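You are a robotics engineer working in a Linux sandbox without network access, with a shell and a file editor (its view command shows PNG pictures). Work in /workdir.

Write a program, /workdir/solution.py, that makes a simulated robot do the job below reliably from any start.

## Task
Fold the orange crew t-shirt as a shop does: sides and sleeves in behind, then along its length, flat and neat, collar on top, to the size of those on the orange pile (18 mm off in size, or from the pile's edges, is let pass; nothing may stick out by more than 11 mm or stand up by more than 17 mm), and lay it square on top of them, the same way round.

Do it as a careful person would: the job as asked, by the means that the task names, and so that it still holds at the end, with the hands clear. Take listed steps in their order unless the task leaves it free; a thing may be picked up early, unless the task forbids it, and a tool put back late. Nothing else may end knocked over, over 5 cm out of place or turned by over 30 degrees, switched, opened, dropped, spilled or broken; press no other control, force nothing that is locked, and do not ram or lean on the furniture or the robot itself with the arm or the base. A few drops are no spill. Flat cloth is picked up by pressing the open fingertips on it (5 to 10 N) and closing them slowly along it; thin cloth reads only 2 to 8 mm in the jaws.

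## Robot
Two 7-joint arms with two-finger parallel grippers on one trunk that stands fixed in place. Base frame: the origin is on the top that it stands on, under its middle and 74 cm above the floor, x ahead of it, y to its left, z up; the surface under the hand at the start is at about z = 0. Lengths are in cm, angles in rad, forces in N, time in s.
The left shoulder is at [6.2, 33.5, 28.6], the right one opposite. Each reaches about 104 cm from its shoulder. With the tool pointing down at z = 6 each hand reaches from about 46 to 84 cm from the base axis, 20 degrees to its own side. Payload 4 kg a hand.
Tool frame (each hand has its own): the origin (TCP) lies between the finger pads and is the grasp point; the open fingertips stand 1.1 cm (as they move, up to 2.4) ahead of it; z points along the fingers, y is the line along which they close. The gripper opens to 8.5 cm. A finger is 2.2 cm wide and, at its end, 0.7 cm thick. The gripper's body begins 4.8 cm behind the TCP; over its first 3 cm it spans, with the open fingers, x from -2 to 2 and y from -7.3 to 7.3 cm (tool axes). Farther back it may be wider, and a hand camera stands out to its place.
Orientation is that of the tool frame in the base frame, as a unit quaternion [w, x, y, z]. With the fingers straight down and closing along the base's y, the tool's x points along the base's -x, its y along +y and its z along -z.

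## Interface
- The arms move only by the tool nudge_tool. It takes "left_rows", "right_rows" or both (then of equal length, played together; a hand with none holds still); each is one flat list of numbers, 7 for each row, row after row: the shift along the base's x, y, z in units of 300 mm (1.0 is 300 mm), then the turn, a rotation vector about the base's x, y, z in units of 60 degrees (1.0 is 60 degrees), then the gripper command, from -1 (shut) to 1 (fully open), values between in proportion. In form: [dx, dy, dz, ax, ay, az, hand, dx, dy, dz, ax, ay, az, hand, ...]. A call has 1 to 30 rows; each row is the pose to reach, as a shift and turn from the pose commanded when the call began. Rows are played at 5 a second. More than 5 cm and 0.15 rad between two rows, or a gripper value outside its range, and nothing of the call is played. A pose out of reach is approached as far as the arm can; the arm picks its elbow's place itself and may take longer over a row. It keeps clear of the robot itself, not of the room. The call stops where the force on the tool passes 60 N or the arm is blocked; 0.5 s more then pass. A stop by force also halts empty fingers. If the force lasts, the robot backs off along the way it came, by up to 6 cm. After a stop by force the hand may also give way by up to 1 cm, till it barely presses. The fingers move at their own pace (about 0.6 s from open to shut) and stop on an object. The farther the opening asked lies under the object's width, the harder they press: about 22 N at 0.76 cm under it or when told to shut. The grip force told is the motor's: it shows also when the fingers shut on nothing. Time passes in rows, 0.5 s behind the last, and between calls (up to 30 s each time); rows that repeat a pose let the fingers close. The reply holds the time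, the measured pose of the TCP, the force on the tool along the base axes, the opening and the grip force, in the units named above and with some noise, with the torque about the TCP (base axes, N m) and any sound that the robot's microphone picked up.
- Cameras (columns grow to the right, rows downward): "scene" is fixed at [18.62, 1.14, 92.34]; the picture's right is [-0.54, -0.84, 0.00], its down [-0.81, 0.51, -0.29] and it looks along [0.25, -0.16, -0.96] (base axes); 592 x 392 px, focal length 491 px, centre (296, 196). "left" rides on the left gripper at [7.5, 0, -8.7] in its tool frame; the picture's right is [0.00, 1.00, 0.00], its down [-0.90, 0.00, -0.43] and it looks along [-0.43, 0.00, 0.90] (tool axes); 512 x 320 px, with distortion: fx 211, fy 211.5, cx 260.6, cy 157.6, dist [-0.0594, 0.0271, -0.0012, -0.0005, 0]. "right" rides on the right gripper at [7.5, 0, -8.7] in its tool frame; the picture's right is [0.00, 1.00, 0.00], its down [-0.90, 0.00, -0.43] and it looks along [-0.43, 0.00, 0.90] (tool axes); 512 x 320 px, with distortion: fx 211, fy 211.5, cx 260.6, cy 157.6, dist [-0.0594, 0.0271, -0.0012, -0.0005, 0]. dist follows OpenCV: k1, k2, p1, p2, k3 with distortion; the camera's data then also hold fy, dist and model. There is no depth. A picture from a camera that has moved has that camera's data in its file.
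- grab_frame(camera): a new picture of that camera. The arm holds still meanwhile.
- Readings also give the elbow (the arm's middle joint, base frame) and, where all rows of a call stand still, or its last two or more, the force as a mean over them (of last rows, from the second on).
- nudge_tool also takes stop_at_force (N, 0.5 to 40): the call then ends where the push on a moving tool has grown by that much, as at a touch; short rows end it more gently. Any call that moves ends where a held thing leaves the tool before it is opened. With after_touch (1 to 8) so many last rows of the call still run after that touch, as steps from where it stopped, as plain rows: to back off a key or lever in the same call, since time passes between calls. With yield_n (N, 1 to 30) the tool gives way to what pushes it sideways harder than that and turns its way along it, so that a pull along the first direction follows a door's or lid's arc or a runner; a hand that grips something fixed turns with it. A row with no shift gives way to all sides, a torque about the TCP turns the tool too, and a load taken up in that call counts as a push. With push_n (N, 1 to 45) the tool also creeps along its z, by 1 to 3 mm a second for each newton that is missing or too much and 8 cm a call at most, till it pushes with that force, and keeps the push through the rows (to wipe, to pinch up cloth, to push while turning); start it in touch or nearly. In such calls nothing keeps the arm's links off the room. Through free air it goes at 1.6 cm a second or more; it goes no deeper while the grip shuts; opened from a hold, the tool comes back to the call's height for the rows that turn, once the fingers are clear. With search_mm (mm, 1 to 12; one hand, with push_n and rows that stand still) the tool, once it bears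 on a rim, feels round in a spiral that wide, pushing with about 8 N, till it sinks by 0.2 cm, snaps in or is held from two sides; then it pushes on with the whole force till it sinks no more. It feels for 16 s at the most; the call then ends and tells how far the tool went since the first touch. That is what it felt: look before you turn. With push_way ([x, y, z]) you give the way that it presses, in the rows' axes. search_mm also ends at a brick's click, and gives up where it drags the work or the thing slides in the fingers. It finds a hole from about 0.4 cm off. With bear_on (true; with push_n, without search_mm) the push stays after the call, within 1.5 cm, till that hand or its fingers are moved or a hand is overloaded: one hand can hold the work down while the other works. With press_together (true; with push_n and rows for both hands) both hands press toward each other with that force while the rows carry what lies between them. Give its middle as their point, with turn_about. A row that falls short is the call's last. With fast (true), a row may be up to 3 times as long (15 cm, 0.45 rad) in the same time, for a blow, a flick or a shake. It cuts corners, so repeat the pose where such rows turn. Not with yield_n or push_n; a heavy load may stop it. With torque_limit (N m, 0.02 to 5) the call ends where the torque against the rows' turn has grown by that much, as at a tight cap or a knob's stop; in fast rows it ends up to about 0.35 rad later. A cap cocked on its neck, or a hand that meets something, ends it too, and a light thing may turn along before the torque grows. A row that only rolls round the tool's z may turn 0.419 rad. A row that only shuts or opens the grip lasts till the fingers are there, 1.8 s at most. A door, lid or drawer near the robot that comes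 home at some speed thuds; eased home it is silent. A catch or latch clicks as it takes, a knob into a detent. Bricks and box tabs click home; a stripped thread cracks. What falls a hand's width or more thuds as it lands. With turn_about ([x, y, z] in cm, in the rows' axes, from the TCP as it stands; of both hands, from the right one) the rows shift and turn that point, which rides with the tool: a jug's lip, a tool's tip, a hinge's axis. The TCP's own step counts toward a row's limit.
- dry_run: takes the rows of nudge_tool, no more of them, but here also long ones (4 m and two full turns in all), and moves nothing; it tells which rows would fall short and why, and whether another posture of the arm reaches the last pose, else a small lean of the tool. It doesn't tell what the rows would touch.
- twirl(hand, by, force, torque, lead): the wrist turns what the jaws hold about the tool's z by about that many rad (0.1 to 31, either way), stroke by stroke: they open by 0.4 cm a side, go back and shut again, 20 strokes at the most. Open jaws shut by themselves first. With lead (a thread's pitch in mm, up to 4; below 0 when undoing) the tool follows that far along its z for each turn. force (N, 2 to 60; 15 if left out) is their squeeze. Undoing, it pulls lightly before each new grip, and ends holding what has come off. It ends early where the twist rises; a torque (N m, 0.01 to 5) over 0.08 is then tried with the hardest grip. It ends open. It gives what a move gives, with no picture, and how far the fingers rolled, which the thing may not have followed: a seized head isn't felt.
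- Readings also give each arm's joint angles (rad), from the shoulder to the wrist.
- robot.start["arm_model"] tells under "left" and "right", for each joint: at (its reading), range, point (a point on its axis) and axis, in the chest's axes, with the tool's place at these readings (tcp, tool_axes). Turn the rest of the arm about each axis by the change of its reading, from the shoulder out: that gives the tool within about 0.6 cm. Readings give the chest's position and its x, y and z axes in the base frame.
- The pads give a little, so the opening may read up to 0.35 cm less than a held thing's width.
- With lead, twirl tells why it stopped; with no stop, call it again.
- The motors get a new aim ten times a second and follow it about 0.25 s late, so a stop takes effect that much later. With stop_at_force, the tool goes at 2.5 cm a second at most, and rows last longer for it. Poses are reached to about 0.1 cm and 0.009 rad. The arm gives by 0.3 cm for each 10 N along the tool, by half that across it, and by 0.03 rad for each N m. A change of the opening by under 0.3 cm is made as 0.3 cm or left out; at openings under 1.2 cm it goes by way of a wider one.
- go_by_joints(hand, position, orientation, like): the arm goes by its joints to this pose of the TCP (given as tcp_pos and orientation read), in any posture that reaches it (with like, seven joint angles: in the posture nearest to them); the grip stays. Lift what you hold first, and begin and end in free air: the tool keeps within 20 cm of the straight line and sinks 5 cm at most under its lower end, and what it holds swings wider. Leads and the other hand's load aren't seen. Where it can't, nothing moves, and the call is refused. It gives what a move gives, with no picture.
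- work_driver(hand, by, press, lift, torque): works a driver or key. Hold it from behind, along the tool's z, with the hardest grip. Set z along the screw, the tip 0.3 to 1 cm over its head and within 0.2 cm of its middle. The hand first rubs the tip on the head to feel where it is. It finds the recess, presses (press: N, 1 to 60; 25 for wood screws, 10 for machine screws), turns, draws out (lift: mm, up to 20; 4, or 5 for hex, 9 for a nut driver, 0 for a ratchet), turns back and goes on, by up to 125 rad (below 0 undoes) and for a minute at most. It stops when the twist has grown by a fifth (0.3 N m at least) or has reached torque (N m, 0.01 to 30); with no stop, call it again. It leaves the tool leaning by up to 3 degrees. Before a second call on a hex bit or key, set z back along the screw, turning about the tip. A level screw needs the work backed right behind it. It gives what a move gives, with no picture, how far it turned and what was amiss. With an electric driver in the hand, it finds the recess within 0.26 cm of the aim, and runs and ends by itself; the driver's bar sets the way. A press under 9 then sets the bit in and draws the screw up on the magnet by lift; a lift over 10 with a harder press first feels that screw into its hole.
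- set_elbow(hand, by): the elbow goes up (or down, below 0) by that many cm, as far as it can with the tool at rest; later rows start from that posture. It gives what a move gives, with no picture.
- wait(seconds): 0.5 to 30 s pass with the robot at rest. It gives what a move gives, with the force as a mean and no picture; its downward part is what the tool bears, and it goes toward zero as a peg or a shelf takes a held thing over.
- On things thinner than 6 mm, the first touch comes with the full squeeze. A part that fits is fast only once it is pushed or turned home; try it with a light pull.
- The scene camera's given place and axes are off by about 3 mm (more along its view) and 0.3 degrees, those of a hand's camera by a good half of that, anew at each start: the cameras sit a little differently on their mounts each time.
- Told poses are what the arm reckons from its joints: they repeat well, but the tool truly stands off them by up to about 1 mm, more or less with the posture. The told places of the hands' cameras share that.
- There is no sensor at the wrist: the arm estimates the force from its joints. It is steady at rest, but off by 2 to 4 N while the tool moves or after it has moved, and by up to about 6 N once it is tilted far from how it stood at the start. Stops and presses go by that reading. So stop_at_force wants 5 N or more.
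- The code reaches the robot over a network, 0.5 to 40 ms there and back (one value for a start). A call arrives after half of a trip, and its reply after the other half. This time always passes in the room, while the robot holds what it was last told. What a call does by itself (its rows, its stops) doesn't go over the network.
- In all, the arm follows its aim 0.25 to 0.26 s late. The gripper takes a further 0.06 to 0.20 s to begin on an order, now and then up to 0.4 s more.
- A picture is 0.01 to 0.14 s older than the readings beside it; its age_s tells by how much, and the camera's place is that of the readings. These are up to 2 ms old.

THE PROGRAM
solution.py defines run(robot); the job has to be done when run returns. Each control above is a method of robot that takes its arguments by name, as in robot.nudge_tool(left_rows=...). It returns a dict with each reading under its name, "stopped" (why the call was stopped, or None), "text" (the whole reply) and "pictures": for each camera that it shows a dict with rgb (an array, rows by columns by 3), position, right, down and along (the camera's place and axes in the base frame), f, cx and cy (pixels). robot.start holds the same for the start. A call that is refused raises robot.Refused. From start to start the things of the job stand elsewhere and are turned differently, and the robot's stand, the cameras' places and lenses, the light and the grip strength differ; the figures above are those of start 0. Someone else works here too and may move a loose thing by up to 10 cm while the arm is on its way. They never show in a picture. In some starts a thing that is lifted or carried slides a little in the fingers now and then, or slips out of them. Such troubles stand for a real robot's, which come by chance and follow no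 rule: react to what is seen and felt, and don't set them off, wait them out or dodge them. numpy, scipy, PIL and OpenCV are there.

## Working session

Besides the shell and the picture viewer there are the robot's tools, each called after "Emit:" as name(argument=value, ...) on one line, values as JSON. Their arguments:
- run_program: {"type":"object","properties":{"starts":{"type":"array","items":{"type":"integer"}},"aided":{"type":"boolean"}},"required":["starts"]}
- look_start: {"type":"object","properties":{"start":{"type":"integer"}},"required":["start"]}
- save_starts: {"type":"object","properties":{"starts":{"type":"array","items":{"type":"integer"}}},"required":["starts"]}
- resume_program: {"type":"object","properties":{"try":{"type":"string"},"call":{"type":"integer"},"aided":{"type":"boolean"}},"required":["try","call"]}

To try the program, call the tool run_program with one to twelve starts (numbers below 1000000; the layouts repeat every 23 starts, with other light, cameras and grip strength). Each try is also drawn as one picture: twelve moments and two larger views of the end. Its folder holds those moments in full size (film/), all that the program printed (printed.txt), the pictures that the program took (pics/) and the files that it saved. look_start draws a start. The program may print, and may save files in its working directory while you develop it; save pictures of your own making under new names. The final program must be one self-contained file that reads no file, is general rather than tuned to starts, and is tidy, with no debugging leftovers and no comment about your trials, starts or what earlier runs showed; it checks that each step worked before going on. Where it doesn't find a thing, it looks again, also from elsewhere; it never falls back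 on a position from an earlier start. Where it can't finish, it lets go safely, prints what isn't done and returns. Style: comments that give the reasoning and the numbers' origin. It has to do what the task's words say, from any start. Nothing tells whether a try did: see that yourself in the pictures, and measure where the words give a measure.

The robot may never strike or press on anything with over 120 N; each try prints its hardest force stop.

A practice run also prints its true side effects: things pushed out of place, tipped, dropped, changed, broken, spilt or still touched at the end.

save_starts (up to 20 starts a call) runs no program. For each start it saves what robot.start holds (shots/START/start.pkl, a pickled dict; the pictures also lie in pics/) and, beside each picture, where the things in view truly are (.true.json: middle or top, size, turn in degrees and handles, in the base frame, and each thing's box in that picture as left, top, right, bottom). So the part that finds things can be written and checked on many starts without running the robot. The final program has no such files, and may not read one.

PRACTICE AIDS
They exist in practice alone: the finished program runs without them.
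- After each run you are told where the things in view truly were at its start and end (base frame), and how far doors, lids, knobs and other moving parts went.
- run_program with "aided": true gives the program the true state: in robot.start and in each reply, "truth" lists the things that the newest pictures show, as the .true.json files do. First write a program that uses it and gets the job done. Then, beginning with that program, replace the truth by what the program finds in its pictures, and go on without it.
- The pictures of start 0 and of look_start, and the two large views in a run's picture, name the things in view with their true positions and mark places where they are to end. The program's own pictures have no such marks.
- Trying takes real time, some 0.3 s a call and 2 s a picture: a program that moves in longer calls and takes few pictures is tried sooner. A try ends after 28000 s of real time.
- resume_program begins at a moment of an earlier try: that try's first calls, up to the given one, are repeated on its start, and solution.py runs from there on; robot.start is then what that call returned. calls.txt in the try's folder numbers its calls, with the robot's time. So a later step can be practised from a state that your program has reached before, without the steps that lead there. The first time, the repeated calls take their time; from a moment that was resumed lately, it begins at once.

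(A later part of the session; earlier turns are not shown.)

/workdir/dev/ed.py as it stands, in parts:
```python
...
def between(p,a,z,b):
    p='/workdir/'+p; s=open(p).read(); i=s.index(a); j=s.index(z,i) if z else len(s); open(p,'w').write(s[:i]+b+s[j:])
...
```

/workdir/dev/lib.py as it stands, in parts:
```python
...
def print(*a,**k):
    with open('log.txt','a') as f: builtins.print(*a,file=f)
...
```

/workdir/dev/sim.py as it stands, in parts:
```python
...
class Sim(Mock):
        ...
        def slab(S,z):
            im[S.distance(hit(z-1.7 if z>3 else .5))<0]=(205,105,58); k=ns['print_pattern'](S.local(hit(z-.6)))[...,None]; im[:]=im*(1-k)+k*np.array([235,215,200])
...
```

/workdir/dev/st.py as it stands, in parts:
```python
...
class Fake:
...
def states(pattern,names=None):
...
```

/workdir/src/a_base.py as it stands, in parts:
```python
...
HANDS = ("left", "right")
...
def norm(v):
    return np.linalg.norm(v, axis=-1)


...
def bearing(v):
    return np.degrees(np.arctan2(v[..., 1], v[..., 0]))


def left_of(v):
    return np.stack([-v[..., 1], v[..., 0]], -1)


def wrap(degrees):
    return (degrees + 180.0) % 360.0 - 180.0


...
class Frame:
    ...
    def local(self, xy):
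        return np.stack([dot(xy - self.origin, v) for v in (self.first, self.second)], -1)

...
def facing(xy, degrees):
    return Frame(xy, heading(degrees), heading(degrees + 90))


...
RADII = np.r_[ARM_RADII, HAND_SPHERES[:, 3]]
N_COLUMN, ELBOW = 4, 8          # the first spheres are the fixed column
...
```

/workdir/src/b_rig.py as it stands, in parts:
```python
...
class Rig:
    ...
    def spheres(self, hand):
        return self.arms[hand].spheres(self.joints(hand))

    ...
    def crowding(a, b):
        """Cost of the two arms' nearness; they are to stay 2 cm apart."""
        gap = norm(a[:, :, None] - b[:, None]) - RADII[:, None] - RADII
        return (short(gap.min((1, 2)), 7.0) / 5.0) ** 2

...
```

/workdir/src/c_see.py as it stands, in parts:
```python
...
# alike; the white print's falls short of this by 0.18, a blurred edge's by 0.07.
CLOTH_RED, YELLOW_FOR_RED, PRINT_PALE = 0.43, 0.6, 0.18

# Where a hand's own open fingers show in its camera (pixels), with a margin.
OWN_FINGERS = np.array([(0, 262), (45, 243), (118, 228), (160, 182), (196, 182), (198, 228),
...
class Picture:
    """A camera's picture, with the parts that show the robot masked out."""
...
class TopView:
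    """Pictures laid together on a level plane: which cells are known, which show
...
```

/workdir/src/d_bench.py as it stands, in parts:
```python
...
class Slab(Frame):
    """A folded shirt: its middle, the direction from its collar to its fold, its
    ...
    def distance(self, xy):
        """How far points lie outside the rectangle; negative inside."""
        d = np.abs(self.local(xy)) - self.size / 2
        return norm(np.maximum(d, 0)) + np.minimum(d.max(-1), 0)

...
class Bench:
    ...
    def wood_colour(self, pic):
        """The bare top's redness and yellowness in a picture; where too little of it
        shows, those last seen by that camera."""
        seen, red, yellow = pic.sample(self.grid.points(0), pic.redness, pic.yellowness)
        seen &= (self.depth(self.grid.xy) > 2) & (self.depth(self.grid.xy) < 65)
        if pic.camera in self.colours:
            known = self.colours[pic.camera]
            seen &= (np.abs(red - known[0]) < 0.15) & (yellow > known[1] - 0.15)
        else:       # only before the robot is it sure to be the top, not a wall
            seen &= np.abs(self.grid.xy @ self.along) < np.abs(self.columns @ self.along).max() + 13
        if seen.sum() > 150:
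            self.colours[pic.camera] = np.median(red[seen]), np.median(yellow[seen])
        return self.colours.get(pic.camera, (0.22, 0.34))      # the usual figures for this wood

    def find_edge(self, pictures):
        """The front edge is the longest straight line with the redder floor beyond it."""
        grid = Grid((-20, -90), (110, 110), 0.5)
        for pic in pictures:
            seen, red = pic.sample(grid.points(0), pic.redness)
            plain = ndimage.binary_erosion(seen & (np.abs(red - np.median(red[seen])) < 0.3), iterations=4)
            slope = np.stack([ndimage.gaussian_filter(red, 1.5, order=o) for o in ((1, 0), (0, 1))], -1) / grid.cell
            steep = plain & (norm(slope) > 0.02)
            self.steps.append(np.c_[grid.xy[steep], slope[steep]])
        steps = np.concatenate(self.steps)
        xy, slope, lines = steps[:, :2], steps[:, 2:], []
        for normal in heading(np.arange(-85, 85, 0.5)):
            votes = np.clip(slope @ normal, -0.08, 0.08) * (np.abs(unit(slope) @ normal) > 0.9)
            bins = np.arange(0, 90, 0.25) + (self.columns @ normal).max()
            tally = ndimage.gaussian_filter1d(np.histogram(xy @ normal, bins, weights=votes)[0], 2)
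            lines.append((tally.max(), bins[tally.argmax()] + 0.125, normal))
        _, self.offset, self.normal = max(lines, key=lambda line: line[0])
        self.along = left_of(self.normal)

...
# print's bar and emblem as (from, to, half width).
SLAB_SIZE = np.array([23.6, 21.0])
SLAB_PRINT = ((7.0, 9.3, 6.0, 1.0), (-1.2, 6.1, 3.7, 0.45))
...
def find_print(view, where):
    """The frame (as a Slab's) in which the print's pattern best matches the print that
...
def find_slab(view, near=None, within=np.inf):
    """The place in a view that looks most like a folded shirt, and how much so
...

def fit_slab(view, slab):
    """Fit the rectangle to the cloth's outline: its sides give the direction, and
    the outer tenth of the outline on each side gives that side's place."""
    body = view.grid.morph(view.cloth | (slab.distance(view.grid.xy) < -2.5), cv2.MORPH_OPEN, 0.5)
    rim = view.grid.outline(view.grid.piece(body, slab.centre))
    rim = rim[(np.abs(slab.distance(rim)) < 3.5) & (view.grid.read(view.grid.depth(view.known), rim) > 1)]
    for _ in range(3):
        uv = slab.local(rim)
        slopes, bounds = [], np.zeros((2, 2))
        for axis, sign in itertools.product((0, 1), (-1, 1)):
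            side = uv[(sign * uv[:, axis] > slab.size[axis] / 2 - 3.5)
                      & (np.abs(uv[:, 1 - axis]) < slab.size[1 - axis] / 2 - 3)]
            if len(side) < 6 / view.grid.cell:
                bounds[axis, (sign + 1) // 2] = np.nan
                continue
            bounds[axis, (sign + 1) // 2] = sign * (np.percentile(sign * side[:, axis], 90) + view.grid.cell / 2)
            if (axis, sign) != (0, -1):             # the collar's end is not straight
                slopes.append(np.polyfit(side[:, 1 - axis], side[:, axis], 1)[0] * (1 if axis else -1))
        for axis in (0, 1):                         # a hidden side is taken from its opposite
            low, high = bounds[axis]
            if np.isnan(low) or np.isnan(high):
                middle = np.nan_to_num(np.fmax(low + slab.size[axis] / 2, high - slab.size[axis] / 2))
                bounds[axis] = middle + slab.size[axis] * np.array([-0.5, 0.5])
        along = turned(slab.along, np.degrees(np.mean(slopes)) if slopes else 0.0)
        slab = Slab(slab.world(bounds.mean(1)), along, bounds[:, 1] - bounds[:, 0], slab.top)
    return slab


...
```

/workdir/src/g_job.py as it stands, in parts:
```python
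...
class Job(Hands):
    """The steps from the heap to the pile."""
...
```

```bash
cd /workdir; cat dev/dbg.py dev/dbg2.py dev/ed.py; cat dev/sim.py; cat dev/t49.py dev/t50.py dev/t45.py; cat dev/seq.sh; dev/seq.sh 095
```

```text
# development helpers, appended to the program's parts
import os, time, pickle, traceback
def log(*a):
    with open('log.txt','a') as f: print(*a,file=f)
def start_no():
    import re
    return int(re.findall(r'start(\d+)',os.getcwd())[-1])
class Spy:
    def __init__(s,robot):
        s.robot=robot; s.start=robot.start; s.Refused=robot.Refused; s.n=0; s.pics=[]; s.tag=''; s.truth={}; s.last=robot.start; s.t0=time.time()
        s.note(robot.start)
        if 'arm_model' not in s.start:
            log('resumed; keys',list(s.start))
            s.start={**pickle.load(open(f'/workdir/shots/{start_no()%23}/start.pkl','rb')),**s.start}
    def note(s,r):
        for t in r.get('truth',[]) or []:
            if 'crew' in t['name']: s.truth['shirt']=t
            elif 'folded' in t['name'] and t['centre'][2]>2: s.truth['pile']=t
    def __getattr__(s,name):
        f=getattr(s.robot,name)
        def call(**k):
            t=time.time(); s.n+=1
            try: r=f(**k)
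            except Exception as e:
                log(f'#{s.n} {name} REFUSED {e}'); raise
            s.note(r)
            if name=='grab_frame':
                s.pics.append((f'#{s.n} {s.tag}',k['camera'],dict(r['pictures'][k['camera']],joints={h:s.last[h+'_joint angles'] for h in HANDS},truth=dict(s.truth))))
                t=s.truth.get('shirt',{})
                log(f'#{s.n} pic[{len(s.pics)-1}] {k["camera"]} {s.tag}',*[t.get(x) for x in('own_corners','neck','lies_open','top_z')])
            elif 'time' in r:
                s.last=r
                hs=[h for h in HANDS if h+'_rows' in k or k.get('hand')==h] or HANDS
                log(f'#{s.n} {name[:5]} {s.tag} t={r["time"]} real={time.time()-t:.0f}',*[f"{h[0]}:{np.round(r[h+'_tcp_pos'],1).tolist()} F{r[h+'_wrist_force']} o{r[h+'_opening']}" for h in hs],(r['stopped'] or '')[:110])
            return r
        return call
    def save(s):
        pickle.dump(s.pics,open('pics.pkl','wb')); log('END real',round(time.time()-s.t0),'sim',s.last['time'])
_shown=[0]
def show(grid,rgb,name,marks=(),lines=(),box=None):
    im=np.ascontiguousarray(rgb[::-1,::-1].astype('u1')); k=2 if grid.cell>=.2 and im.shape[0]<400 else 1
    im=cv2.resize(im,None,fx=k,fy=k,interpolation=cv2.INTER_CUBIC)
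    def px(p):
        i=(np.asarray(p)[:2]-grid.low)/grid.cell
        return int((grid.shape[1]-.5-i[1])*k),int((grid.shape[0]-.5-i[0])*k)
    for j,l in enumerate(lines): cv2.polylines(im,[np.array([px(p) for p in l])],True,[(0,255,0),(0,255,255),(255,0,255)][j%3],1)
    for j,p in enumerate(marks):
        cv2.circle(im,px(p),3,(0,0,255),-1); cv2.putText(im,str(j),px(p),0,.45,(255,255,255),1)
    _shown[0]+=1
    cv2.imwrite(f'top_{_shown[0]:02d}_{name}.png',im[:,:,::-1])
def variant():
    import fcntl
    with open('/workdir/dev/queue.txt','r+') as f:
        fcntl.flock(f,fcntl.LOCK_EX); L=f.read().split(); f.seek(0); f.truncate(); f.write(' '.join(L[1:]))
    log('variant',L[:1]); return L[0] if L else 'a'
def plan_pic(self,plan,name,poly=None):
    b=self.bench; k=2; g=b.grid; im=np.stack([(b.depth(g.xy)>0)*(90+90*(b.clearance>0))]*3,-1).astype('u1'); im=np.ascontiguousarray(cv2.resize(im,None,fx=k,fy=k)[::-1,::-1])
    px=lambda p:(int((g.shape[1]-.5-(p[1]-g.low[1]))*k),int((g.shape[0]-.5-(p[0]-g.low[0]))*k))
    cv2.fillPoly(im,[np.array([px(p) for p in b.pile.corners()])],(60,120,200))
    if poly is not None: cv2.polylines(im,[np.array([px(p) for p in poly])],True,(0,0,0),1)
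    for h,P in plan.poses.items():
        c=(255,0,0) if h=='left' else (0,0,255); cv2.polylines(im,[np.array([px(p) for p,r in P])],False,c,1); cv2.circle(im,px(P[0][0]),4,c,1); cv2.circle(im,px(max(P,key=lambda t:t[0][2])[0]),3,c,-1)
    _shown[0]+=1; cv2.imwrite(f'plan_{_shown[0]:02d}_{name}.png',im[40:-40,30:-30])
def _note(self,*a):
    if isinstance(a[-1],Plan): plan_pic(self,a[-1],a[0],getattr(self,'poly',None)); a=a[:-1]
    log('NOTE',*[np.round(x,1).tolist() if isinstance(x,(np.ndarray,float)) and np.size(x)>1 else (round(float(x),2) if isinstance(x,float) else x) for x in a],'cpu',round(time.process_time()))
_states=[]
def mosaic(view):
    P=view.grid.points(view.z); rgb=np.zeros((*view.grid.shape,3)); ws=np.zeros(view.grid.shape)+1e-30
    for p in view.pictures:
        seen,c=p.sample(P,p.rgb); w=seen*(unit(p.eye-P)[...,2]/norm(p.eye-P)*50)**12; rgb+=c*w[...,None]; ws+=w
    return rgb/ws[...,None]
def _show(self,cloth,name,lines=(),marks=None):
    v=cloth.view; t=self.rig.robot.truth.get('shirt'); b=self.bench
    c=np.clip(((cloth.centre-v.grid.low)/v.grid.cell).astype(int),0,None); n=int((40 if cloth.area>620 or 'lane' in name else 22)/v.grid.cell); lo=np.maximum(c-n,0); rgb=mosaic(v)[lo[0]:c[0]+n,lo[1]:c[1]+n]
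    g=Grid(v.grid.low+lo*v.grid.cell,v.grid.low+(lo+rgb.shape[:2])*v.grid.cell-1e-6,v.grid.cell)
    k=v.grid.read(np.arange(v.known.size).reshape(v.known.shape).astype('f4'),cloth.rim[cloth.true_edge],0).astype(int)
    full=mosaic(v); full.reshape(-1,3)[k]=(0,255,0); rgb=full[lo[0]:c[0]+n,lo[1]:c[1]+n]
    show(g,rgb,name,(t['own_corners']+[t['neck']] if t else []) if marks is None else marks,[None][:0]+list(lines))
    log('SEE',name,'area',round(cloth.area),'print',round(cloth.print_area),'unseen',cloth.unseen,'centre',np.round(cloth.centre,1))
    spy=self.rig.robot; ids=[[i for i,(_,_,d) in enumerate(spy.pics) if d['rgb'] is p.rgb] for p in v.pictures]
    _states.append(dict(name=name,pics=[i[0] for i in ids if i],centre=(v.grid.xy[0,0]+v.grid.xy[-1,-1])/2,pile=b.pile.__dict__,normal=b.normal,offset=b.offset,clearance=b.clearance,walls=self.rig.walls,colours=dict(b.colours),truth=t,call=spy.n))
    pickle.dump(_states,open('states.pkl','wb')); pickle.dump(spy.pics,open('pics.pkl','wb'))
Job.note=_note; Job.show=_show
def why(g,ways):
    out=[];T={}
    for h,W in ways.items():
        arm=g.arms[h]; best=None
        for price,poses,note in W:
            for sw in SWIVELS:
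                q=arm.postures(poses[0][0][None],poses[0][1][None],np.array([sw])); row=[]
                for k,(p,r) in enumerate(poses):
                    p0,r0=poses[max(k-1,0)]; w=(0,'')
                    for f in(.25,.5,.75,1):
                        goal=p0+(p-p0)*f; q=arm.follow(q,goal[None],(Rotation.from_rotvec(turn_between(r0,r)*f).as_matrix()@r0)[None],3); s=arm.spheres(q)
                        m=np.minimum(q-arm.low,arm.high-q)[0]; wl=g.walls; g.walls=[]; a=g.strain(h,q,s)[0]; g.walls=wl; b=g.strain(h,q,s)[0]-a; j=(short(m,.2)/.15).max()**2
                        c={'j%d'%m.argmin():j,'wall':b,'near':a-j,'miss':3*short(.3,norm(arm.forward(q)[0][0]-goal))}; kk=max(c,key=c.get); w=max(w,(sum(c.values()),kk))
                    row.append(w)
                if best is None or max(row)[0]<max(best)[0]: best=row; P=poses
        out.append(h+' '+' '.join(f'{k}:{v:.1f}{n}@{np.round(P[k][0]).tolist()}' for k,(v,n) in enumerate(best) if v>.7) if best else h+' noway')
    return ' | '.join(out)
_choose=Rig.choose
def _ch(self,prices,build,*a,**k):
    try: return _choose(self,prices,build,*a,**k)
    except Trouble:
        for i in np.argsort(prices)[[0,3,12,40] if len(prices)>40 else [0]]: log('WHY',round(float(prices[i]),2),why(self,build(i)))
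        raise
if os.environ.get('WHY'): Rig.choose=_ch

def _top(self,view,name,lines=()):
    t=self.rig.robot.truth; sh=t.get('shirt'); show(view.grid,mosaic(view),name,sh['own_corners']+[sh['neck']] if sh else [],lines)
    if sh and 'pile' in t:
        P=facing(t['pile']['centre'][:2],t['pile']['yaw']-90)
        log('TRUTH c',P.local(np.array(sh['centre'][:2])).round(1),'top',sh['top_z'],'corners',P.local(np.array(sh['corners'])[:,:2]).round(1).tolist(),'own',P.local(np.array(sh['own_corners']+[sh['neck']])[:,:2]).round(1).tolist(),'pile moved',self.bench.pile.local(P.origin).round(1))
Job.show_top=_top
_reliefs=[]
_close=Job.close_pictures
def close_pictures(self,slab):
    pics=_close(self,slab); spy=self.rig.robot; base=slab.top-THICK if slab.top>4 else 0.
    _reliefs.append(dict(name='pile' if base else 'table',pics=list(range(len(spy.pics)-6,len(spy.pics))),slab=slab.__dict__,base=base,truth=dict(spy.truth),call=spy.n))
    pickle.dump(_reliefs,open('reliefs.pkl','wb')); pickle.dump(spy.pics,open('pics.pkl','wb'))
    return pics
Job.close_pictures=close_pictures
Job.dev_relief=lambda self,packet:attempt(self.close_pictures,packet)
def sub(p,a,b):
    p='/workdir/'+p; s=open(p).read(); assert s.count(a)==1,(p,a,s.count(a)); open(p,'w').write(s.replace(a,b))
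def between(p,a,z,b):
    p='/workdir/'+p; s=open(p).read(); i=s.index(a); j=s.index(z,i) if z else len(s); open(p,'w').write(s[:i]+b+s[j:])
A,B,C,D,E,F,G=('src/'+n+'.py' for n in('a_base','b_rig','c_see','d_bench','e_shirt','f_hands','g_job'))
# sim.py layouts : run solution.py on the kinematic mock with drawn pictures
import sys,os,time; sys.path.insert(0,'/workdir/dev')
from mock import Mock
import numpy as np,cv2,json
from scipy.spatial.transform import Rotation
LAY={0:(0,59,63,31.6,28.5,23,42,-2),1:(0,53.5,58,32,29,-30,33,-17),2:(-45,38.4,119,68.1,52.4,-54,52,32),3:(0,48.6,63,31.2,30,5,27,-8),4:(-45,38.4,82,46.7,35,-27,20,-4),5:(-45,38.4,119,75,51,-36,55,28),6:(0,48.6,48,29,21,6,27,-27),7:(-45,38.4,107,70.7,48.5,-40,42,21),8:(0,38.6,123,15,86,6,17,58),9:(-45,33.4,98,51.9,40.8,-71,36,14),10:(-45,43.5,108,69.5,47.1,-12,38,12),11:(-45,33.4,106,53,46,-28,41,15),12:(-45,43.5,113,72,53,-50,48,19),13:(-45,33.4,115,60,53.3,-52,52,23),14:(0,58.6,104,35.8,67.7,17,40,40),15:(-45,38.4,102,54.4,37.1,-66,37,11),16:(-45,33.4,117,67.7,53.9,-37,47,30),17:(-45,33.4,117,72,58,-36,56,38),18:(0,53.6,48,24.3,13.8,1,31,-23),19:(0,53.6,68,34.4,38.7,-23,32,3),20:(-45,38.4,112,66.6,41.2,-19,47,24),21:(-45,38.4,83,43.6,28.3,-71,27,0),22:(-45,38.4,112,67.5,50.9,-30,46,12)}
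class Sim(Mock):
    def __init__(s,ns,L):
        super().__init__(ns,L,Sim.draw); a,s.d,s.end,px,py,pa,hx,hy=LAY[L]; H=ns['heading']; s.n=H(a); s.pile=ns['Slab']((px,py),H(pa),(23.7,21.5),4.1)
        s.poly=np.array([hx,hy])+H(np.arange(0,360,40))*np.array([13,9,10,9,11,9,10,8,9])[:,None]; s.slab=None; s.z=0; s.rays={}
    def set_elbow(s,hand,by):
        p,R=s.A[hand].forward(s.q[hand])[:2]; s.q[hand]=s.A[hand].postures(p,R,np.array([.2])); return s.reply()
    def reply(s):
        r=super().reply()
        for h in s.A: r[h+'_elbow']=s.A[h].forward(s.q[h])[2][0,3].tolist()
        return r
    def draw(s,cam):
        d=dict(s.start['pictures'][cam]); ns=s.ns
        if cam!='scene':
            p,R=(v[0] for v in s.A[cam].forward(s.q[cam])[:2])
            d.update(position=p+R@[7.5,0,-8.7],right=R@[0,1,0],down=R@[-.902,0,-.432],along=R@[-.432,0,.902],dist=[0]*5)
        h,w=d['rgb'].shape[:2]; v,u=np.mgrid[:h,:w]
        ray=((u-d['cx'])/d['f'])[...,None]*d['right']+((v-d['cy'])/d.get('fy',d['f']))[...,None]*d['down']+d['along']; e=np.array(d['position'])
        hit=lambda z:e[:2]+ray[...,:2]*((z-e[2])/np.minimum(ray[...,2],-1e-2))[...,None]
        xy=hit(0); im=np.zeros((h,w,3),'f4'); im[:]=(190,152,108); dep=s.d-xy@s.n
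        im[dep<0]=(185,136,93); im[(dep>82)|(xy@ns['left_of'](s.n)>s.end)]=(150,135,125)
        def slab(S,z):
            im[S.distance(hit(z-1.7 if z>3 else .5))<0]=(205,105,58); k=ns['print_pattern'](S.local(hit(z-.6)))[...,None]; im[:]=im*(1-k)+k*np.array([235,215,200])
        slab(s.pile,4.1)
        if s.poly is not None:
            m=np.zeros((1000,1000),'u1'); cv2.fillPoly(m,[np.round((s.poly[:,::-1]+100)*4).astype('i4')],1); i=np.clip(np.round((hit(.5)+100)*4),0,999).astype(int)
            im[m[i[...,0],i[...,1]]>0]=(205,105,58)
        if s.slab is not None: slab(s.slab,s.slab.top)
        if getattr(s,'marks',None) is not None: k=ns['print_pattern'](s.marks.local(hit(.5)))[...,None]; im[:]=im*(1-k)+k*np.array([235,215,200])
        d['rgb']=im.astype('u1'); return d
def go(L):
    os.makedirs(f'/tmp/mock_start{L}',exist_ok=True); os.chdir(f'/tmp/mock_start{L}'); os.system('rm -f *')
    ns={}; exec(compile(open('/workdir/solution.py').read(),'solution.py','exec'),ns); m=Sim(ns,L); J=ns['Job']
    def hook(name,f):
        if not hasattr(J,name): return
        old=getattr(J,name)
        def new(self,*a,**k):
            r=old(self,*a,**k); f(r,self,*a); return r
        setattr(J,name,new)
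    exec(open('/workdir/dev/hooks.py').read(),{**ns,'hook':hook,'m':m})
    t=time.time(); ns['run'](m)
    L_=open('log.txt').readlines(); pat=sys.argv[2].split(',') if len(sys.argv)>2 else ['NOTE lay']
    return f'== {L} {time.time()-t:.0f}s\n'+''.join(l[:220].rstrip()+'\n' for l in L_ if any(p in l for p in pat))+(''.join(L_[-3:-2]) if any('Traceback' in l for l in L_) else '')
if __name__=='__main__':
    from multiprocessing import Pool
    Ls=range(23) if sys.argv[1]=='all' else [int(x) for x in sys.argv[1].split(',')]
    with Pool(2) as p:
        for r in p.imap(go,Ls): print(r,end='',flush=True)
from st import *
import json
d='/workdir/runs/095_start584'; P=pickle.load(open(d+'/pics.pkl','rb')); j=Job(Fake(584)); b=j.bench
sp=lambda p:{h:j.rig.arms[h].spheres(np.array([p['joints'][h]]))[0] for h in HANDS}
pics=[]
for cam in ('scene','left','right'):
    m=json.load(open(f'{d}/pics/000_{cam}.json')); m=m.get('camera',m) if isinstance(m.get('camera'),dict) else m
    base=dict(j.rig.robot.start['pictures'][cam]); base.update({k:m[k] for k in base if k in m}); base['rgb']=cv2.imread(f'{d}/pics/000_{cam}.png')[...,::-1].copy()
    pics.append(Picture(base,cam,{h:j.rig.spheres(h)[0] for h in HANDS}))
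b.find_edge(pics); print(b.normal,b.offset); b.learn(pics); print(b.colours)
new=[Picture(P[i][2],P[i][1],sp(P[i][2])) for i in (0,1)]; b.learn(new); b.find_edge(new); pics+=new; print(b.normal,b.offset,b.colours)
v=TopView(pics,b,np.array([35.,15.]),np.array([75.,105.]),3.,cell=.5)
for near in (np.array([52,41.]),np.array([35,14.]),None):
    s,l=find_slab(v,near,8); print(s.centre,l)
cv2.imwrite('v.png',cv2.resize(np.hstack([mosaic(v)[...,::-1],np.stack([v.cloth*200,v.print*255,v.known*80],-1)]).astype('u1')[::-1],None,fx=2,fy=2))
from t45 import *
ims=[]
for name,slab,s,pics in reliefs(sys.argv[1]):
    if len(sys.argv)>3 and not re.search(sys.argv[3],name): continue
    j=Job(Fake(0)); b=j.bench; b.normal=np.array([1.,0]); b.offset=200; b.along=left_of(b.normal); b.colours={h:(.2,.32) for h in HANDS}
    W=int(sys.argv[2]); g=Grid((-16,-16),(16,16),32/W); base=s['base']
    P=np.concatenate([slab.world(g.xy.reshape(-1,2)).reshape(*g.shape,2),np.full((*g.shape,1),base+.7)],-1)
    S=[p.sample(P,p.rgb) for p in pics]; w=[a*(unit(p.eye-P)[...,2])**200+1e-60 for (a,c),p in zip(S,pics)]
    im=(sum(x[...,None]*c for x,(a,c) in zip(w,S))/sum(w)[...,None]).astype('u1')[...,::-1].copy()
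    px=lambda uv:tuple(int(round(x)) for x in (np.array(uv)[::-1]+16)/32*W)
    cv2.rectangle(im,px(-slab.size/2),px(slab.size/2),(255,255,255),1)
    v=TopView(pics,b,slab.centre,22,base+.7); rim=slab.local(v.grid.outline(v.grid.piece(v.grid.morph(v.cloth,cv2.MORPH_OPEN,.5),slab.centre)))
    cv2.polylines(im,[np.array([px(p) for p in rim])],True,(0,255,0),1)
    t=s['truth']['shirt']
    for p in t['corners']: cv2.circle(im,px(slab.local(np.array(p[:2]))),3,(255,0,0),-1)
    cv2.putText(im,f"{name} top {t['top_z']}",(3,13),0,.45,(0,255,255),1); ims.append(im); print(name,(np.r_[-rim.min(0),rim.max(0)]-np.tile(slab.size/2,2)).round(1))
sheet(ims,min(4,len(ims)))
from st import *
def reliefs(pattern):
    for d in sorted(x for p in pattern.split(',') for x in glob.glob('/workdir/runs/'+p)):
        if not os.path.exists(d+'/reliefs.pkl'): continue
        P=pickle.load(open(d+'/pics.pkl','rb')); n=int(d.split('start')[-1])
        for k,s in enumerate(pickle.load(open(d+'/reliefs.pkl','rb'))):
            p=s['slab']; yield f"{d.split('/')[-1][:3]}s{n}.{k}{s['name']}",Slab(p['centre'],p['along'],p['size'],p['top']),s,[Picture(P[i][2],P[i][1],{}) for i in s['pics']]
def panel(name,slab,s,pics,g,h,q,W=380):
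    xy=slab.world(g.xy.reshape(-1,2)).reshape(*g.shape,2); P=np.concatenate([xy,ndimage.median_filter(h,5)[...,None]],-1)
    S=[p.sample(P,p.rgb) for p in pics]; rgb=sum(a[...,None]*b.astype('f4') for a,b in S)/np.maximum(sum(a*1. for a,b in S),1)[...,None]
    ims=[rgb[...,::-1].astype('u1'),cv2.applyColorMap(np.clip((h-s['base']+.5)/5*255,0,255).astype('u1'),cv2.COLORMAP_TURBO),cv2.cvtColor(np.clip(q*255,0,255).astype('u1'),cv2.COLOR_GRAY2BGR)]
    ims=[cv2.resize(x,(W,W)) for x in ims]; a,b=(W/2*(1+k*slab.size[::-1]/2/-g.low[::-1]) for k in(-1,1))
    for x in ims: cv2.rectangle(x,a.astype(int),b.astype(int),(255,255,255),1)
    cv2.putText(ims[0],f"{name} top {s['truth']['shirt']['top_z']}",(3,13),0,.45,(0,255,255),1)
    return ims
class B:
    def room(s,xy): return 5+0*xy[...,0]
if __name__=='__main__':
  ims=[]
  for name,slab,s,pics in reliefs(sys.argv[1]):
    if len(sys.argv)>3 and not re.search(sys.argv[3],name): continue
    t=time.time(); R=Relief(pics,B(),slab); base=s['base']; H=R.humps(base+2.5)
    print(name,round(time.time()-t,1),'true',s['truth']['shirt']['top_z'],[(uv.round().tolist(),round(float(h),1)) for uv,h in H[:3]],'edges',(R.edges(base+1.)-slab.size[[0,1,1]]/2).round(1),'q',np.median(R.agreement[30:-30,30:-30]).round(2),flush=True)
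    ims+=panel(name,slab,s,pics,R.grid,R.height,R.agreement,int(sys.argv[2]))[:2]
  sheet(ims,4 if len(ims)<9 else 8)
#!/bin/bash
for d in /workdir/runs/$1*; do s=${d##*start}; echo "== ${d##*/} L$((s%23))"; grep -E "^SEE|NOTE (Trouble|onpile)|RESULT|Error" $d/log.txt | sed 's/ cpu [0-9]*//' | awk '/^SEE/{printf "%s%s/%s ",$2,$4,$6;next}{printf "[%s] ",substr($0,6,110)}END{print ""}'; done
== 095_start576 L1
heap284/1 lane516/0 lane622/0 lane606/0 lane670/15 lane580/4 lane528/0 lane674/6 diag976/0 lane670/41 lane801/0 lane692/17 lane786/9 diag1117/23 side1163/58 strip947/61 strip949/65 tucked491/48 packet493/52 badpacket493/47 lane525/30 lane765/0 diag1157/0 side949/41 [T not done the shirt would not come out neat enough] 
== 095_start578 L3
heap299/2 lane654/0 lane752/0 lane622/8 lane614/0 lane601/0 lane679/0 diag1137/0 side965/0 side1160/57 strip951/54 tucked576/55 packet570/54 badpacket574/56 lane536/3 lane581/41 lane641/0 diag1185/0 side1137/59 strip941/60 tucked503/54 packet504/53 packet500/55 packet503/55 badpacket506/52 lane487/3 lane634/0 diag954/0 [T not done the shirt would not come out neat enough] 
== 095_start579 L4
heap301/4 lane542/0 [Trouble the pose was not reached] unknown538/0 lane646/0 lane736/0 diag1158/55 side1108/47 strip894/57 strip901/58 tucked458/52 packet456/50 packet470/51 badpacket476/51 lane492/11 lane500/0 lane579/54 packet556/53 badpacket570/50 side875/49 [Trouble the fingers hold no cloth] unknown324/0 lane569/60 packet545/53 badpacket506/24 lane643/58 packet553/49 badpacket631/43 lane652/33 lane638/47 lane383/17 lane582/0 diag765/36 [Trouble the fingers hold no cloth] [T not done the shirt would not come out neat enough] 
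== 095_start581 L6
heap295/4 lane618/0 lane610/0 lane746/4 lane726/0 lane619/0 lane864/38 diag718/5 side933/13 side999/0 side979/48 lane571/0 lane683/0 lane708/0 lane632/0 lane669/0 diag1252/58 side1270/57 strip1013/59 reopen1262/66 side770/0 side765/0 [T not done the shirt would not come out neat enough] 
== 095_start583 L8
heap300/3 [Trouble stopped in row 5 (left hand): the held thing left the tool; the commanded pose is now the measured one] unknown310/2 lane724/40 lane569/0 lane768/0 [Trouble the fingers hold no cloth] unknown387/4 lane718/20 lane502/34 lane529/5 lane664/17 diag613/2 side991/25 lane628/24 lane714/8 lane546/0 lane573/15 diag690/2 side817/20 [Trouble the pose was not reached] unknown813/20 lane696/14 lane620/0 lane640/0 [T not done the shirt would not come out neat enough] 
== 095_start584 L9
[T not done the pose was not reached] 
== 095_start588 L13
heap299/3 lane641/0 lane736/0 diag1268/56 strip847/68 strip856/65 tucked447/64 packet434/90 packet448/62 [onpile [-0.4, 1.7, -0.7, -0.9] under [-0.1, 1.1, -0.9] print [-0.1, 0.2] [0.3, 0.5] -1.9 0.93 0.0] [T done] 
== 095_start589 L14
heap300/1 lane679/0 lane948/0 diag1300/0 side1380/56 strip972/56 strip966/58 tucked527/62 packet520/61 badpacket527/61 lane520/0 lane706/19 lane736/0 lane703/11 diag1111/57 lane734/31 lane854/0 diag1140/55 side1484/56 strip928/54 reopen1342/56 strip926/57 tucked502/55 packet490/51 packet488/50 packet485/49 [onpile [-0.2, 1.6, -1.0, 0.3] under [1.8, -0.5, -0.6] print [-0.2, -0.0] [0.4, -0.4] -5.8 0.93 1.25] [T done] 
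== 095_start590 L15
heap297/2 lane582/0 lane744/0 lane594/1 diag987/0 side1044/61 strip935/62 strip925/66 strip904/61 tucked488/57 packet500/56 packet502/54 badpacket506/58 lane447/0 lane697/0 lane723/52 diag916/46 side1016/48 strip876/61 reopen1110/50 side1162/28 side798/0 side728/0 lane656/0 lane784/28 [T not done the shirt would not come out neat enough] 
== 095_start593 L18
heap290/2 lane535/0 lane644/0 lane574/51 packet560/47 badpacket569/54 lane584/4 diag816/23 side1063/46 side1296/73 strip894/74 strip891/72 tucked470/59 packet476/54 packet469/65 [Trouble the pose was not reached] lane282/36 lane557/0 lane803/21 diag1067/0 side1128/77 strip926/77 strip989/75 reopen1290/66 lane724/0 [T not done the shirt would not come out neat enough] 
== 095_start595 L20
heap290/2 lane690/0 lane932/0 diag1247/54 side1228/57 strip940/57 strip936/57 tucked475/49 packet470/52 badpacket478/52 lane499/30 lane614/0 diag1108/41 side1163/63 strip882/63 reopen1347/57 side1047/39 side1181/30 side1017/39 lane605/0 lane636/0 lane725/0 lane729/0 lane340/0 [T not done the shirt would not come out neat enough] 
== 095_start596 L21
heap299/2 lane595/0 [Trouble the fingers hold no cloth] unknown596/0 lane541/0 [Trouble the pose was not reached] unknown541/0 lane560/0 lane768/0 diag714/0 side510/0 lane501/11 lane632/0 lane604/0 diag1016/21 side721/37 side547/5 lane642/0 lane665/0 lane578/0 lane574/0 diag1021/7 side914/0 side616/0 [T not done the shirt would not come out neat enough] 
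```

```bash
cd /workdir; for d in runs/095*; do echo $d $(grep -o "cpu [0-9]*" $d/log.txt | tail -1) $(grep "^END" $d/log.txt) calls $(grep -c "^#" $d/log.txt) pics $(grep -c "pic\[" $d/log.txt) simreal $(grep -o "real=[0-9]*" $d/log.txt | cut -d= -f2 | paste -sd+ | bc); done; grep -h "NOTE pile" runs/095*/log.txt; grep -h "NOTE packet" runs/095*/log.txt | cut -c1-120; cat dev/st.py
```

```text
runs/095_start576 cpu 138 END real 3419 sim 820.5 calls 375 pics 78 simreal
runs/095_start578 cpu 144 END real 3861 sim 945.5 calls 422 pics 86 simreal
runs/095_start579 cpu 137 END real 3743 sim 943.4 calls 404 pics 88 simreal
runs/095_start581 cpu 136 END real 3359 sim 850.8 calls 394 pics 81 simreal
runs/095_start583 cpu 188 END real 3307 sim 797.2 calls 327 pics 72 simreal
runs/095_start584 END real 77 sim 63.1 calls 26 pics 10 simreal
runs/095_start588 cpu 135 END real 2094 sim 444.9 calls 228 pics 59 simreal
runs/095_start589 cpu 155 END real 4136 sim 976.3 calls 490 pics 113 simreal
runs/095_start590 cpu 166 END real 3573 sim 908.1 calls 425 pics 84 simreal
runs/095_start593 cpu 144 END real 3782 sim 959.4 calls 503 pics 117 simreal
runs/095_start595 cpu 153 END real 3731 sim 888.2 calls 403 pics 81 simreal
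runs/095_start596 cpu 121 END real 3301 sim 905.8 calls 381 pics 77 simreal
NOTE pile [31.6, 29.1] -27.96 [23.8, 21.5] 4.4 0.9516286 cpu 2
NOTE pile [31.2, 29.8] 4.19 [23.9, 21.6] 4.2 0.9499259 cpu 2
NOTE pile [31.5, 29.9] 4.21 [23.9, 21.5] 4.2 0.9796368 cpu 137
NOTE pile [47.1, 35.1] -27.89 [23.7, 21.5] 4.4 0.98324335 cpu 2
NOTE pile [47.4, 34.1] -27.97 [25.3, 23.1] 4.4 0.94515747 cpu 108
NOTE pile [28.6, 21.2] 2.63 [23.6, 21.5] 4.4 0.9510037 cpu 2
NOTE pile [15.3, 85.3] 2.15 [23.7, 21.4] 4.2 0.97793233 cpu 2
NOTE pile [60.2, 53.3] -53.56 [23.7, 21.6] 4.2 1.0006249 cpu 2
NOTE pile [60.2, 53.4] -53.65 [23.7, 21.5] 4.2 0.98706365 cpu 124
NOTE pile [35.7, 67.8] 16.11 [23.8, 21.4] 3.8 0.9490764 cpu 2
NOTE pile [35.7, 67.8] 16.27 [23.8, 21.4] 3.8 0.9846834 cpu 144
NOTE pile [54.3, 37.1] -67.03 [23.5, 21.3] 4.2 0.9831872 cpu 2
NOTE pile [54.3, 37.1] -67.2 [23.5, 21.3] 4.2 0.94858 cpu 130
NOTE pile [24.2, 14.0] 0.29 [23.3, 21.2] 4.4 1.0182401 cpu 2
NOTE pile [24.1, 13.5] 0.14 [23.5, 21.2] 4.4 0.9536598 cpu 116
NOTE pile [66.7, 40.5] -19.65 [23.8, 22.9] 4.2 0.9567771 cpu 2
NOTE pile [43.7, 28.0] -72.66 [23.5, 21.4] 4.4 0.9931966 cpu 2
NOTE packet [34.7, -2.0] 79 [23.7, 23.3] 0.0 0.92 [-1.8, 0.9] -1.1 0.89 cpu 133
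NOTE packet [32.6, -49.0] -109 [25.1, 26.9] 1.3 0.89 [1.1, 1.8] -8.0 0.85 cpu 127
NOTE packet [33.3, -5.7] 94 [24.4, 23.1] 0.0 0.92 [-0.5, 0.7] -0.5 0.89 cpu 136
NOTE packet [33.9, -1.3] 32 [23.8, 23.0] 0.0 0.92 [-0.5, 0.7] -0.9 0.91 cpu 138
NOTE packet [33.8, 2.1] 4 [23.9, 23.2] 0.1 0.93 [-0.5, 0.7] -0.8 0.91 cpu 139
NOTE packet [52.1, 9.3] 30 [24.4, 21.8] 0.1 0.92 [-0.6, -0.4] 2.2 0.86 cpu 108
NOTE packet [34.6, 9.6] -27 [24.4, 21.5] 0.0 0.92 [-0.7, -0.4] 1.7 0.89 cpu 109
NOTE packet [26.7, 15.0] 84 [18.8, 25.0] 14.6 0.89 [2.9, 0.5] -59.3 1.18 cpu 113
NOTE packet [28.8, 14.5] -95 [32.0, 25.2] 4.2 0.88 [-3.5, 5.8] -33.4 0.68 cpu 126
NOTE packet [26.9, 10.0] -122 [29.9, 25.3] 3.6 0.88 [-4.1, 7.5] -24.0 0.73 cpu 128
NOTE packet [23.5, -9.0] -136 [23.6, 20.4] 0.0 0.88 [0.2, -0.5] 1.2 0.9 cpu 122
NOTE packet [37.9, 36.0] -54 [23.8, 20.6] -0.1 0.93 [-0.3, -0.4] 0.7 0.92 cpu 123
NOTE packet [45.6, -26.6] -96 [24.3, 23.7] -0.0 0.93 [-0.9, -0.8] -0.3 0.9 cpu 122
NOTE packet [44.3, -6.2] -77 [24.6, 22.3] -0.0 0.92 [-0.4, 0.4] 0.9 0.89 cpu 142
NOTE packet [43.7, 40.1] -7 [24.4, 22.6] 0.0 0.91 [-0.6, 0.5] 0.6 0.88 cpu 144
NOTE packet [43.5, 40.8] 12 [24.3, 22.4] 0.1 0.91 [-0.6, 0.3] 1.6 0.89 cpu 145
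NOTE packet [28.7, 21.9] 82 [24.3, 22.8] 0.1 0.92 [-0.3, -0.2] 1.3 0.91 cpu 129
NOTE packet [27.8, 23.2] 10 [24.0, 22.9] 0.2 0.92 [-0.4, 0.0] -0.2 0.91 cpu 131
NOTE packet [41.4, -15.8] 139 [28.3, 26.1] 9.8 0.86 [-12.4, 6.3] -16.7 0.76 cpu 106
NOTE packet [39.5, -11.9] 60 [24.9, 21.4] -0.0 0.92 [-0.6, -0.1] 4.3 0.9 cpu 116
NOTE packet [24.5, -14.5] 1 [24.6, 21.1] 0.1 0.91 [-0.8, -0.0] 3.6 0.91 cpu 117
NOTE packet [48.0, 16.2] -52 [23.7, 21.3] 0.0 0.92 [-0.3, 0.2] -2.0 0.93 cpu 129
# load recorded states as Cloth objects
import sys,glob,pickle,os,re,numpy as np,cv2
sys.path.insert(0,'/workdir/dev')
import builtins
ns={}; exec(compile(''.join(open(f).read() for f in sorted(glob.glob('/workdir/src/[a-y]_*.py')))+open('/workdir/dev/dbg.py').read()+open('/workdir/dev/dbg2.py').read(),'src','exec'),ns)
globals().update({k:v for k,v in ns.items() if k[0]!='_'})
class Fake:
    def __init__(s,n): s.start=pickle.load(open(f'/workdir/shots/{n%23}/start.pkl','rb'))
def states(pattern,names=None):
    for d in sorted(x for p in pattern.split(',') for x in glob.glob('/workdir/runs/'+p)):
        if not os.path.exists(d+'/states.pkl'): continue
        S=pickle.load(open(d+'/states.pkl','rb')); P=pickle.load(open(d+'/pics.pkl','rb')); n=int(d.split('start')[-1])
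        for k,s in enumerate(S):
            if names and not any(s['name'].startswith(x) for x in names): continue
            j=Job(Fake(n)); b=j.bench; p=s['pile']; b.pile=Slab(p['centre'],p['along'],p['size'],p['top']); b.normal=s['normal']; b.along=left_of(b.normal); b.offset=s['offset']; b.clearance=s['clearance']; j.rig.walls=s['walls']; b.colours=s['colours']
            pics=[Picture(P[i][2],P[i][1],{h:j.rig.arms[h].spheres(np.array([P[i][2]['joints'][h]]))[0] for h in HANDS}) for i in s['pics']]
            yield f"{d.split('/')[-1][:3]}s{n}.{k}{s['name']}",j,s,pics
def cloths(pattern,names=None):
    for name,j,s,pics in states(pattern,names):
        yield name,j,s,Cloth(TopView(pics,j.bench,s['centre'],55,.5,j.bench.pile.box(1.5)),j.bench)
def tile(c,name,lines=(),marks=(),W=330,half=38,view=None,centre=None):
    v=view or c.view; g=v.grid; centre=c.centre if centre is None else centre; rgb=np.pad(mosaic(v),((200,200),(200,200),(0,0))); i=((centre-g.low)/g.cell).astype(int)+200; n=int(half/g.cell)
    im=cv2.resize(rgb[i[0]-n:i[0]+n,i[1]-n:i[1]+n][::-1,::-1,::-1].astype('u1'),(W,W),interpolation=cv2.INTER_AREA if W<2*n else cv2.INTER_CUBIC); c0=g.low+(i-200-.5)*g.cell
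    px=lambda p:(int(round(W/2-(p[1]-c0[1])*W/2/half)),int(round(W/2-(p[0]-c0[0])*W/2/half)))
    for k,l in enumerate(lines): cv2.polylines(im,[np.array([px(p) for p in l])],False,[(0,255,0),(255,255,0),(255,0,255)][k%3],1)
    for k,p in enumerate(marks): cv2.circle(im,px(p),3,(255,0,0),-1); cv2.putText(im,str(k),px(p),0,.45,(255,255,255),1)
    for r,t in enumerate(name.split('\n')): cv2.putText(im,t,(3,13+15*r),0,.45,(0,0,0),3); cv2.putText(im,t,(3,13+15*r),0,.45,(0,255,255),1)
    return im
def sheet(ims,c=6):
    while len(ims)%c: ims.append(ims[0]*0)
    cv2.imwrite('/workdir/dev/v.png',np.vstack([np.hstack(ims[i:i+c]) for i in range(0,len(ims),c)]))bash: bc: command not found
bash: bc: command not found
bash: bc: command not found
bash: bc: command not found
bash: bc: command not found
bash: bc: command not found
bash: bc: command not found
bash: bc: command not found
bash: bc: command not found
bash: bc: command not found
bash: bc: command not found
bash: bc: command not found
```

```bash
cd /workdir; cat > /tmp/e1.py <<'EOF'
import sys; sys.path.insert(0,'dev'); from ed import *
H='src/h_pile.py'
# A
between(D,'''        if pic.camera in self.colours:
            known''','''    def find_edge''','''        known, leeway = self.colours.get(pic.camera, WOOD), 0.15
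        if pic.camera not in self.colours:      # only before the robot is it sure to be the top, not a wall
            seen &= np.abs(self.grid.xy @ self.along) < np.abs(self.columns @ self.along).max() + 13
            leeway = 0.2
        seen &= (np.abs(red - known[0]) < leeway) & (yellow > known[1] - leeway)
        if seen.sum() > 150:
            self.colours[pic.camera] = np.median(red[seen]), np.median(yellow[seen])
        return self.colours.get(pic.camera, WOOD)

''')
sub(C,'''CLOTH_RED, YELLOW_FOR_RED, PRINT_PALE = 0.43, 0.6, 0.18
''','''CLOTH_RED, YELLOW_FOR_RED, PRINT_PALE = 0.43, 0.6, 0.18
WOOD = (0.21, 0.33)                 # the top's own two logs; a colour cast shifts them by up to 0.1
''')
# C
sub(B,'''        """Cost of the two arms' nearness; they are to stay 2 cm apart."""
        gap = norm(a[:, :, None] - b[:, None]) - RADII[:, None] - RADII
''','''        """Cost of the two arms' nearness; they are to stay 2 cm apart. From a column or an
        upper arm the robot itself keeps 3 cm more."""
        stout = np.arange(len(RADII)) <= ELBOW
        gap = norm(a[:, :, None] - b[:, None]) - RADII[:, None] - RADII - 3.0 * (stout[:, None] | stout)
''')
# D
sub(D,'''def fit_slab(view, slab):
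    """Fit the rectangle to the cloth's outline: its sides give the direction, and
    the outer tenth of the outline on each side gives that side's place."""''','''def fit_slab(view, slab, slack=3.5):
    """Fit the rectangle to the cloth's outline: its sides give the direction, and the outer
    tenth of the outline on each side gives that side's place. What lies more than `slack`
    outside is other cloth, and hides that side."""''')
sub(D,'''    rim = rim[(np.abs(slab.distance(rim)) < 3.5) & (view''','''    rim = rim[(slab.distance(rim) > -3.5) & (slab.distance(rim) < slack) & (view''')
sub(D,"SLAB_SIZE = np.array([23.6, 21.0])","SLAB_SIZE = np.array([23.6, 21.3])")
EOF
python3 /tmp/e1.py; cd dev; cat > t53.py <<'EOF'
from st import *
for d in sorted(glob.glob('/workdir/runs/095*')+glob.glob('/workdir/runs/09[0-4]*'))[:40]:
    if not os.path.exists(d+'/states.pkl'): continue
    S=pickle.load(open(d+'/states.pkl','rb')); P=pickle.load(open(d+'/pics.pkl','rb')); n=int(d.split('start')[-1]); s=S[0]
    j=Job(Fake(n)); b=j.bench; b.normal=s['normal']; b.along=left_of(b.normal); b.offset=s['offset']; b.colours=s['colours']
    for i,(tag,cam,p) in enumerate(P):
        t=p['truth'].get('pile')
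        if not t: continue
        c=np.array(t['centre'][:2]); e=np.array(p['position'])
        if abs(e[2]-42)>1 or norm(e[:2]-c)>9 or norm(np.array(p['truth'].get('shirt',{'centre':[0,0]})['centre'][:2])-c)<8: continue
        pic=Picture(p,cam,{h:j.rig.arms[h].spheres(np.array([p['joints'][h]]))[0] for h in HANDS}); T=facing(c,t['yaw']-90); top=4.1
        v=TopView([pic],b,c,22,top-.6); sl=find_slab(v,c,4)[0]; m,q=find_print(v,sl.distance(v.grid.xy)<0)
        v=TopView([pic],b,c,22,top-1.7); a=fit_slab(v,sl); f=fit_slab(v,Slab(m.origin,m.first,SLAB_SIZE,top),1.0)
        print(d[-12:],i,'print',T.local(m.origin).round(1),round(wrap(bearing(m.first)-bearing(T.first)),1),round(q,2),'old',T.local(a.centre).round(1),a.size.round(1),'new',T.local(f.centre).round(1),f.size.round(1),round(wrap(bearing(f.first)-bearing(T.first)),1))
EOF
export OMP_NUM_THREADS=1; python3 t53.py
```

```text
095_start576 2 print [-0.1 -0.2] 0.7 0.92 old [0.  0.5] [23.9 21.7] new [0.  0.5] [23.9 21.6] -0.9
095_start578 2 print [-0.2 -0.9] 1.0 0.92 old [-0.  -0.2] [24.  21.7] new [-0.  -0.2] [24.  21.7] -0.7
095_start578 69 print [ 0.1 -0.8] 0.9 0.92 old [ 0.3 -0.1] [24.  21.6] new [ 0.3 -0.1] [24.  21.6] -0.9
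095_start579 2 print [ 0.1 -0.6] 0.7 0.92 old [0.3 0.2] [23.9 21.6] new [0.3 0.2] [23.9 21.6] -1.1
095_start579 34 print [ 0.1 -0.4] 0.9 0.92 old [ 0.8 -0.7] [25.  23.7] new [0.3 0.4] [23.9 21.6] -0.9
095_start581 2 print [ 0.  -0.6] 0.2 0.91 old [0.3 0.2] [23.8 21.5] new [0.3 0.2] [23.9 21.5] -1.4
095_start583 1 print [-0.2 -0.7] 0.9 0.92 old [0.  0.1] [23.8 21.5] new [0.  0.1] [23.8 21.5] -0.8
095_start588 2 print [-0.  -0.6] 0.3 0.92 old [0.1 0.1] [23.8 21.6] new [0.1 0.1] [23.8 21.6] -1.6
095_start588 26 print [-0.2 -0.5] 0.2 0.92 old [0.1 0.2] [23.8 21.5] new [0.1 0.2] [23.8 21.5] -1.6
095_start589 2 print [-0.3 -0.6] 1.0 0.92 old [-0.1  0.1] [23.7 21.2] new [-0.1  0.1] [23.7 21.2] -0.7
095_start589 79 print [-0.3 -0.5] 1.0 0.92 old [-0.1  0.1] [23.7 21.3] new [-0.1  0.1] [23.7 21.3] -0.9
095_start590 2 print [-0.3 -0.8] 0.8 0.92 old [-0. -0.] [23.6 21.3] new [-0. -0.] [23.6 21.3] -1.2
095_start590 36 print [-0.3 -0.9] 0.7 0.92 old [-0.  -0.1] [23.5 21.3] new [-0.  -0.1] [23.6 21.3] -1.1
095_start593 2 print [-0.3 -0.5] 0.8 0.92 old [-0.1  0.3] [23.6 21.7] new [-0.1  0.3] [23.6 21.7] -0.7
095_start593 42 print [-0.5 -0.9] 0.9 0.91 old [-0.3 -0.2] [23.7 21.3] new [-0.3 -0.2] [23.7 21.3] -1.1
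095_start595 2 print [ 0.1 -0.8] -0.2 0.92 old [ 0.3 -0.7] [23.8 23. ] new [ 0.3 -0. ] [23.9 21.7] -0.8
095_start596 2 print [ 0.1 -0.8] 0.2 0.92 old [ 0.3 -0.1] [23.7 21.5] new [ 0.3 -0.1] [23.7 21.5] -1.5
```

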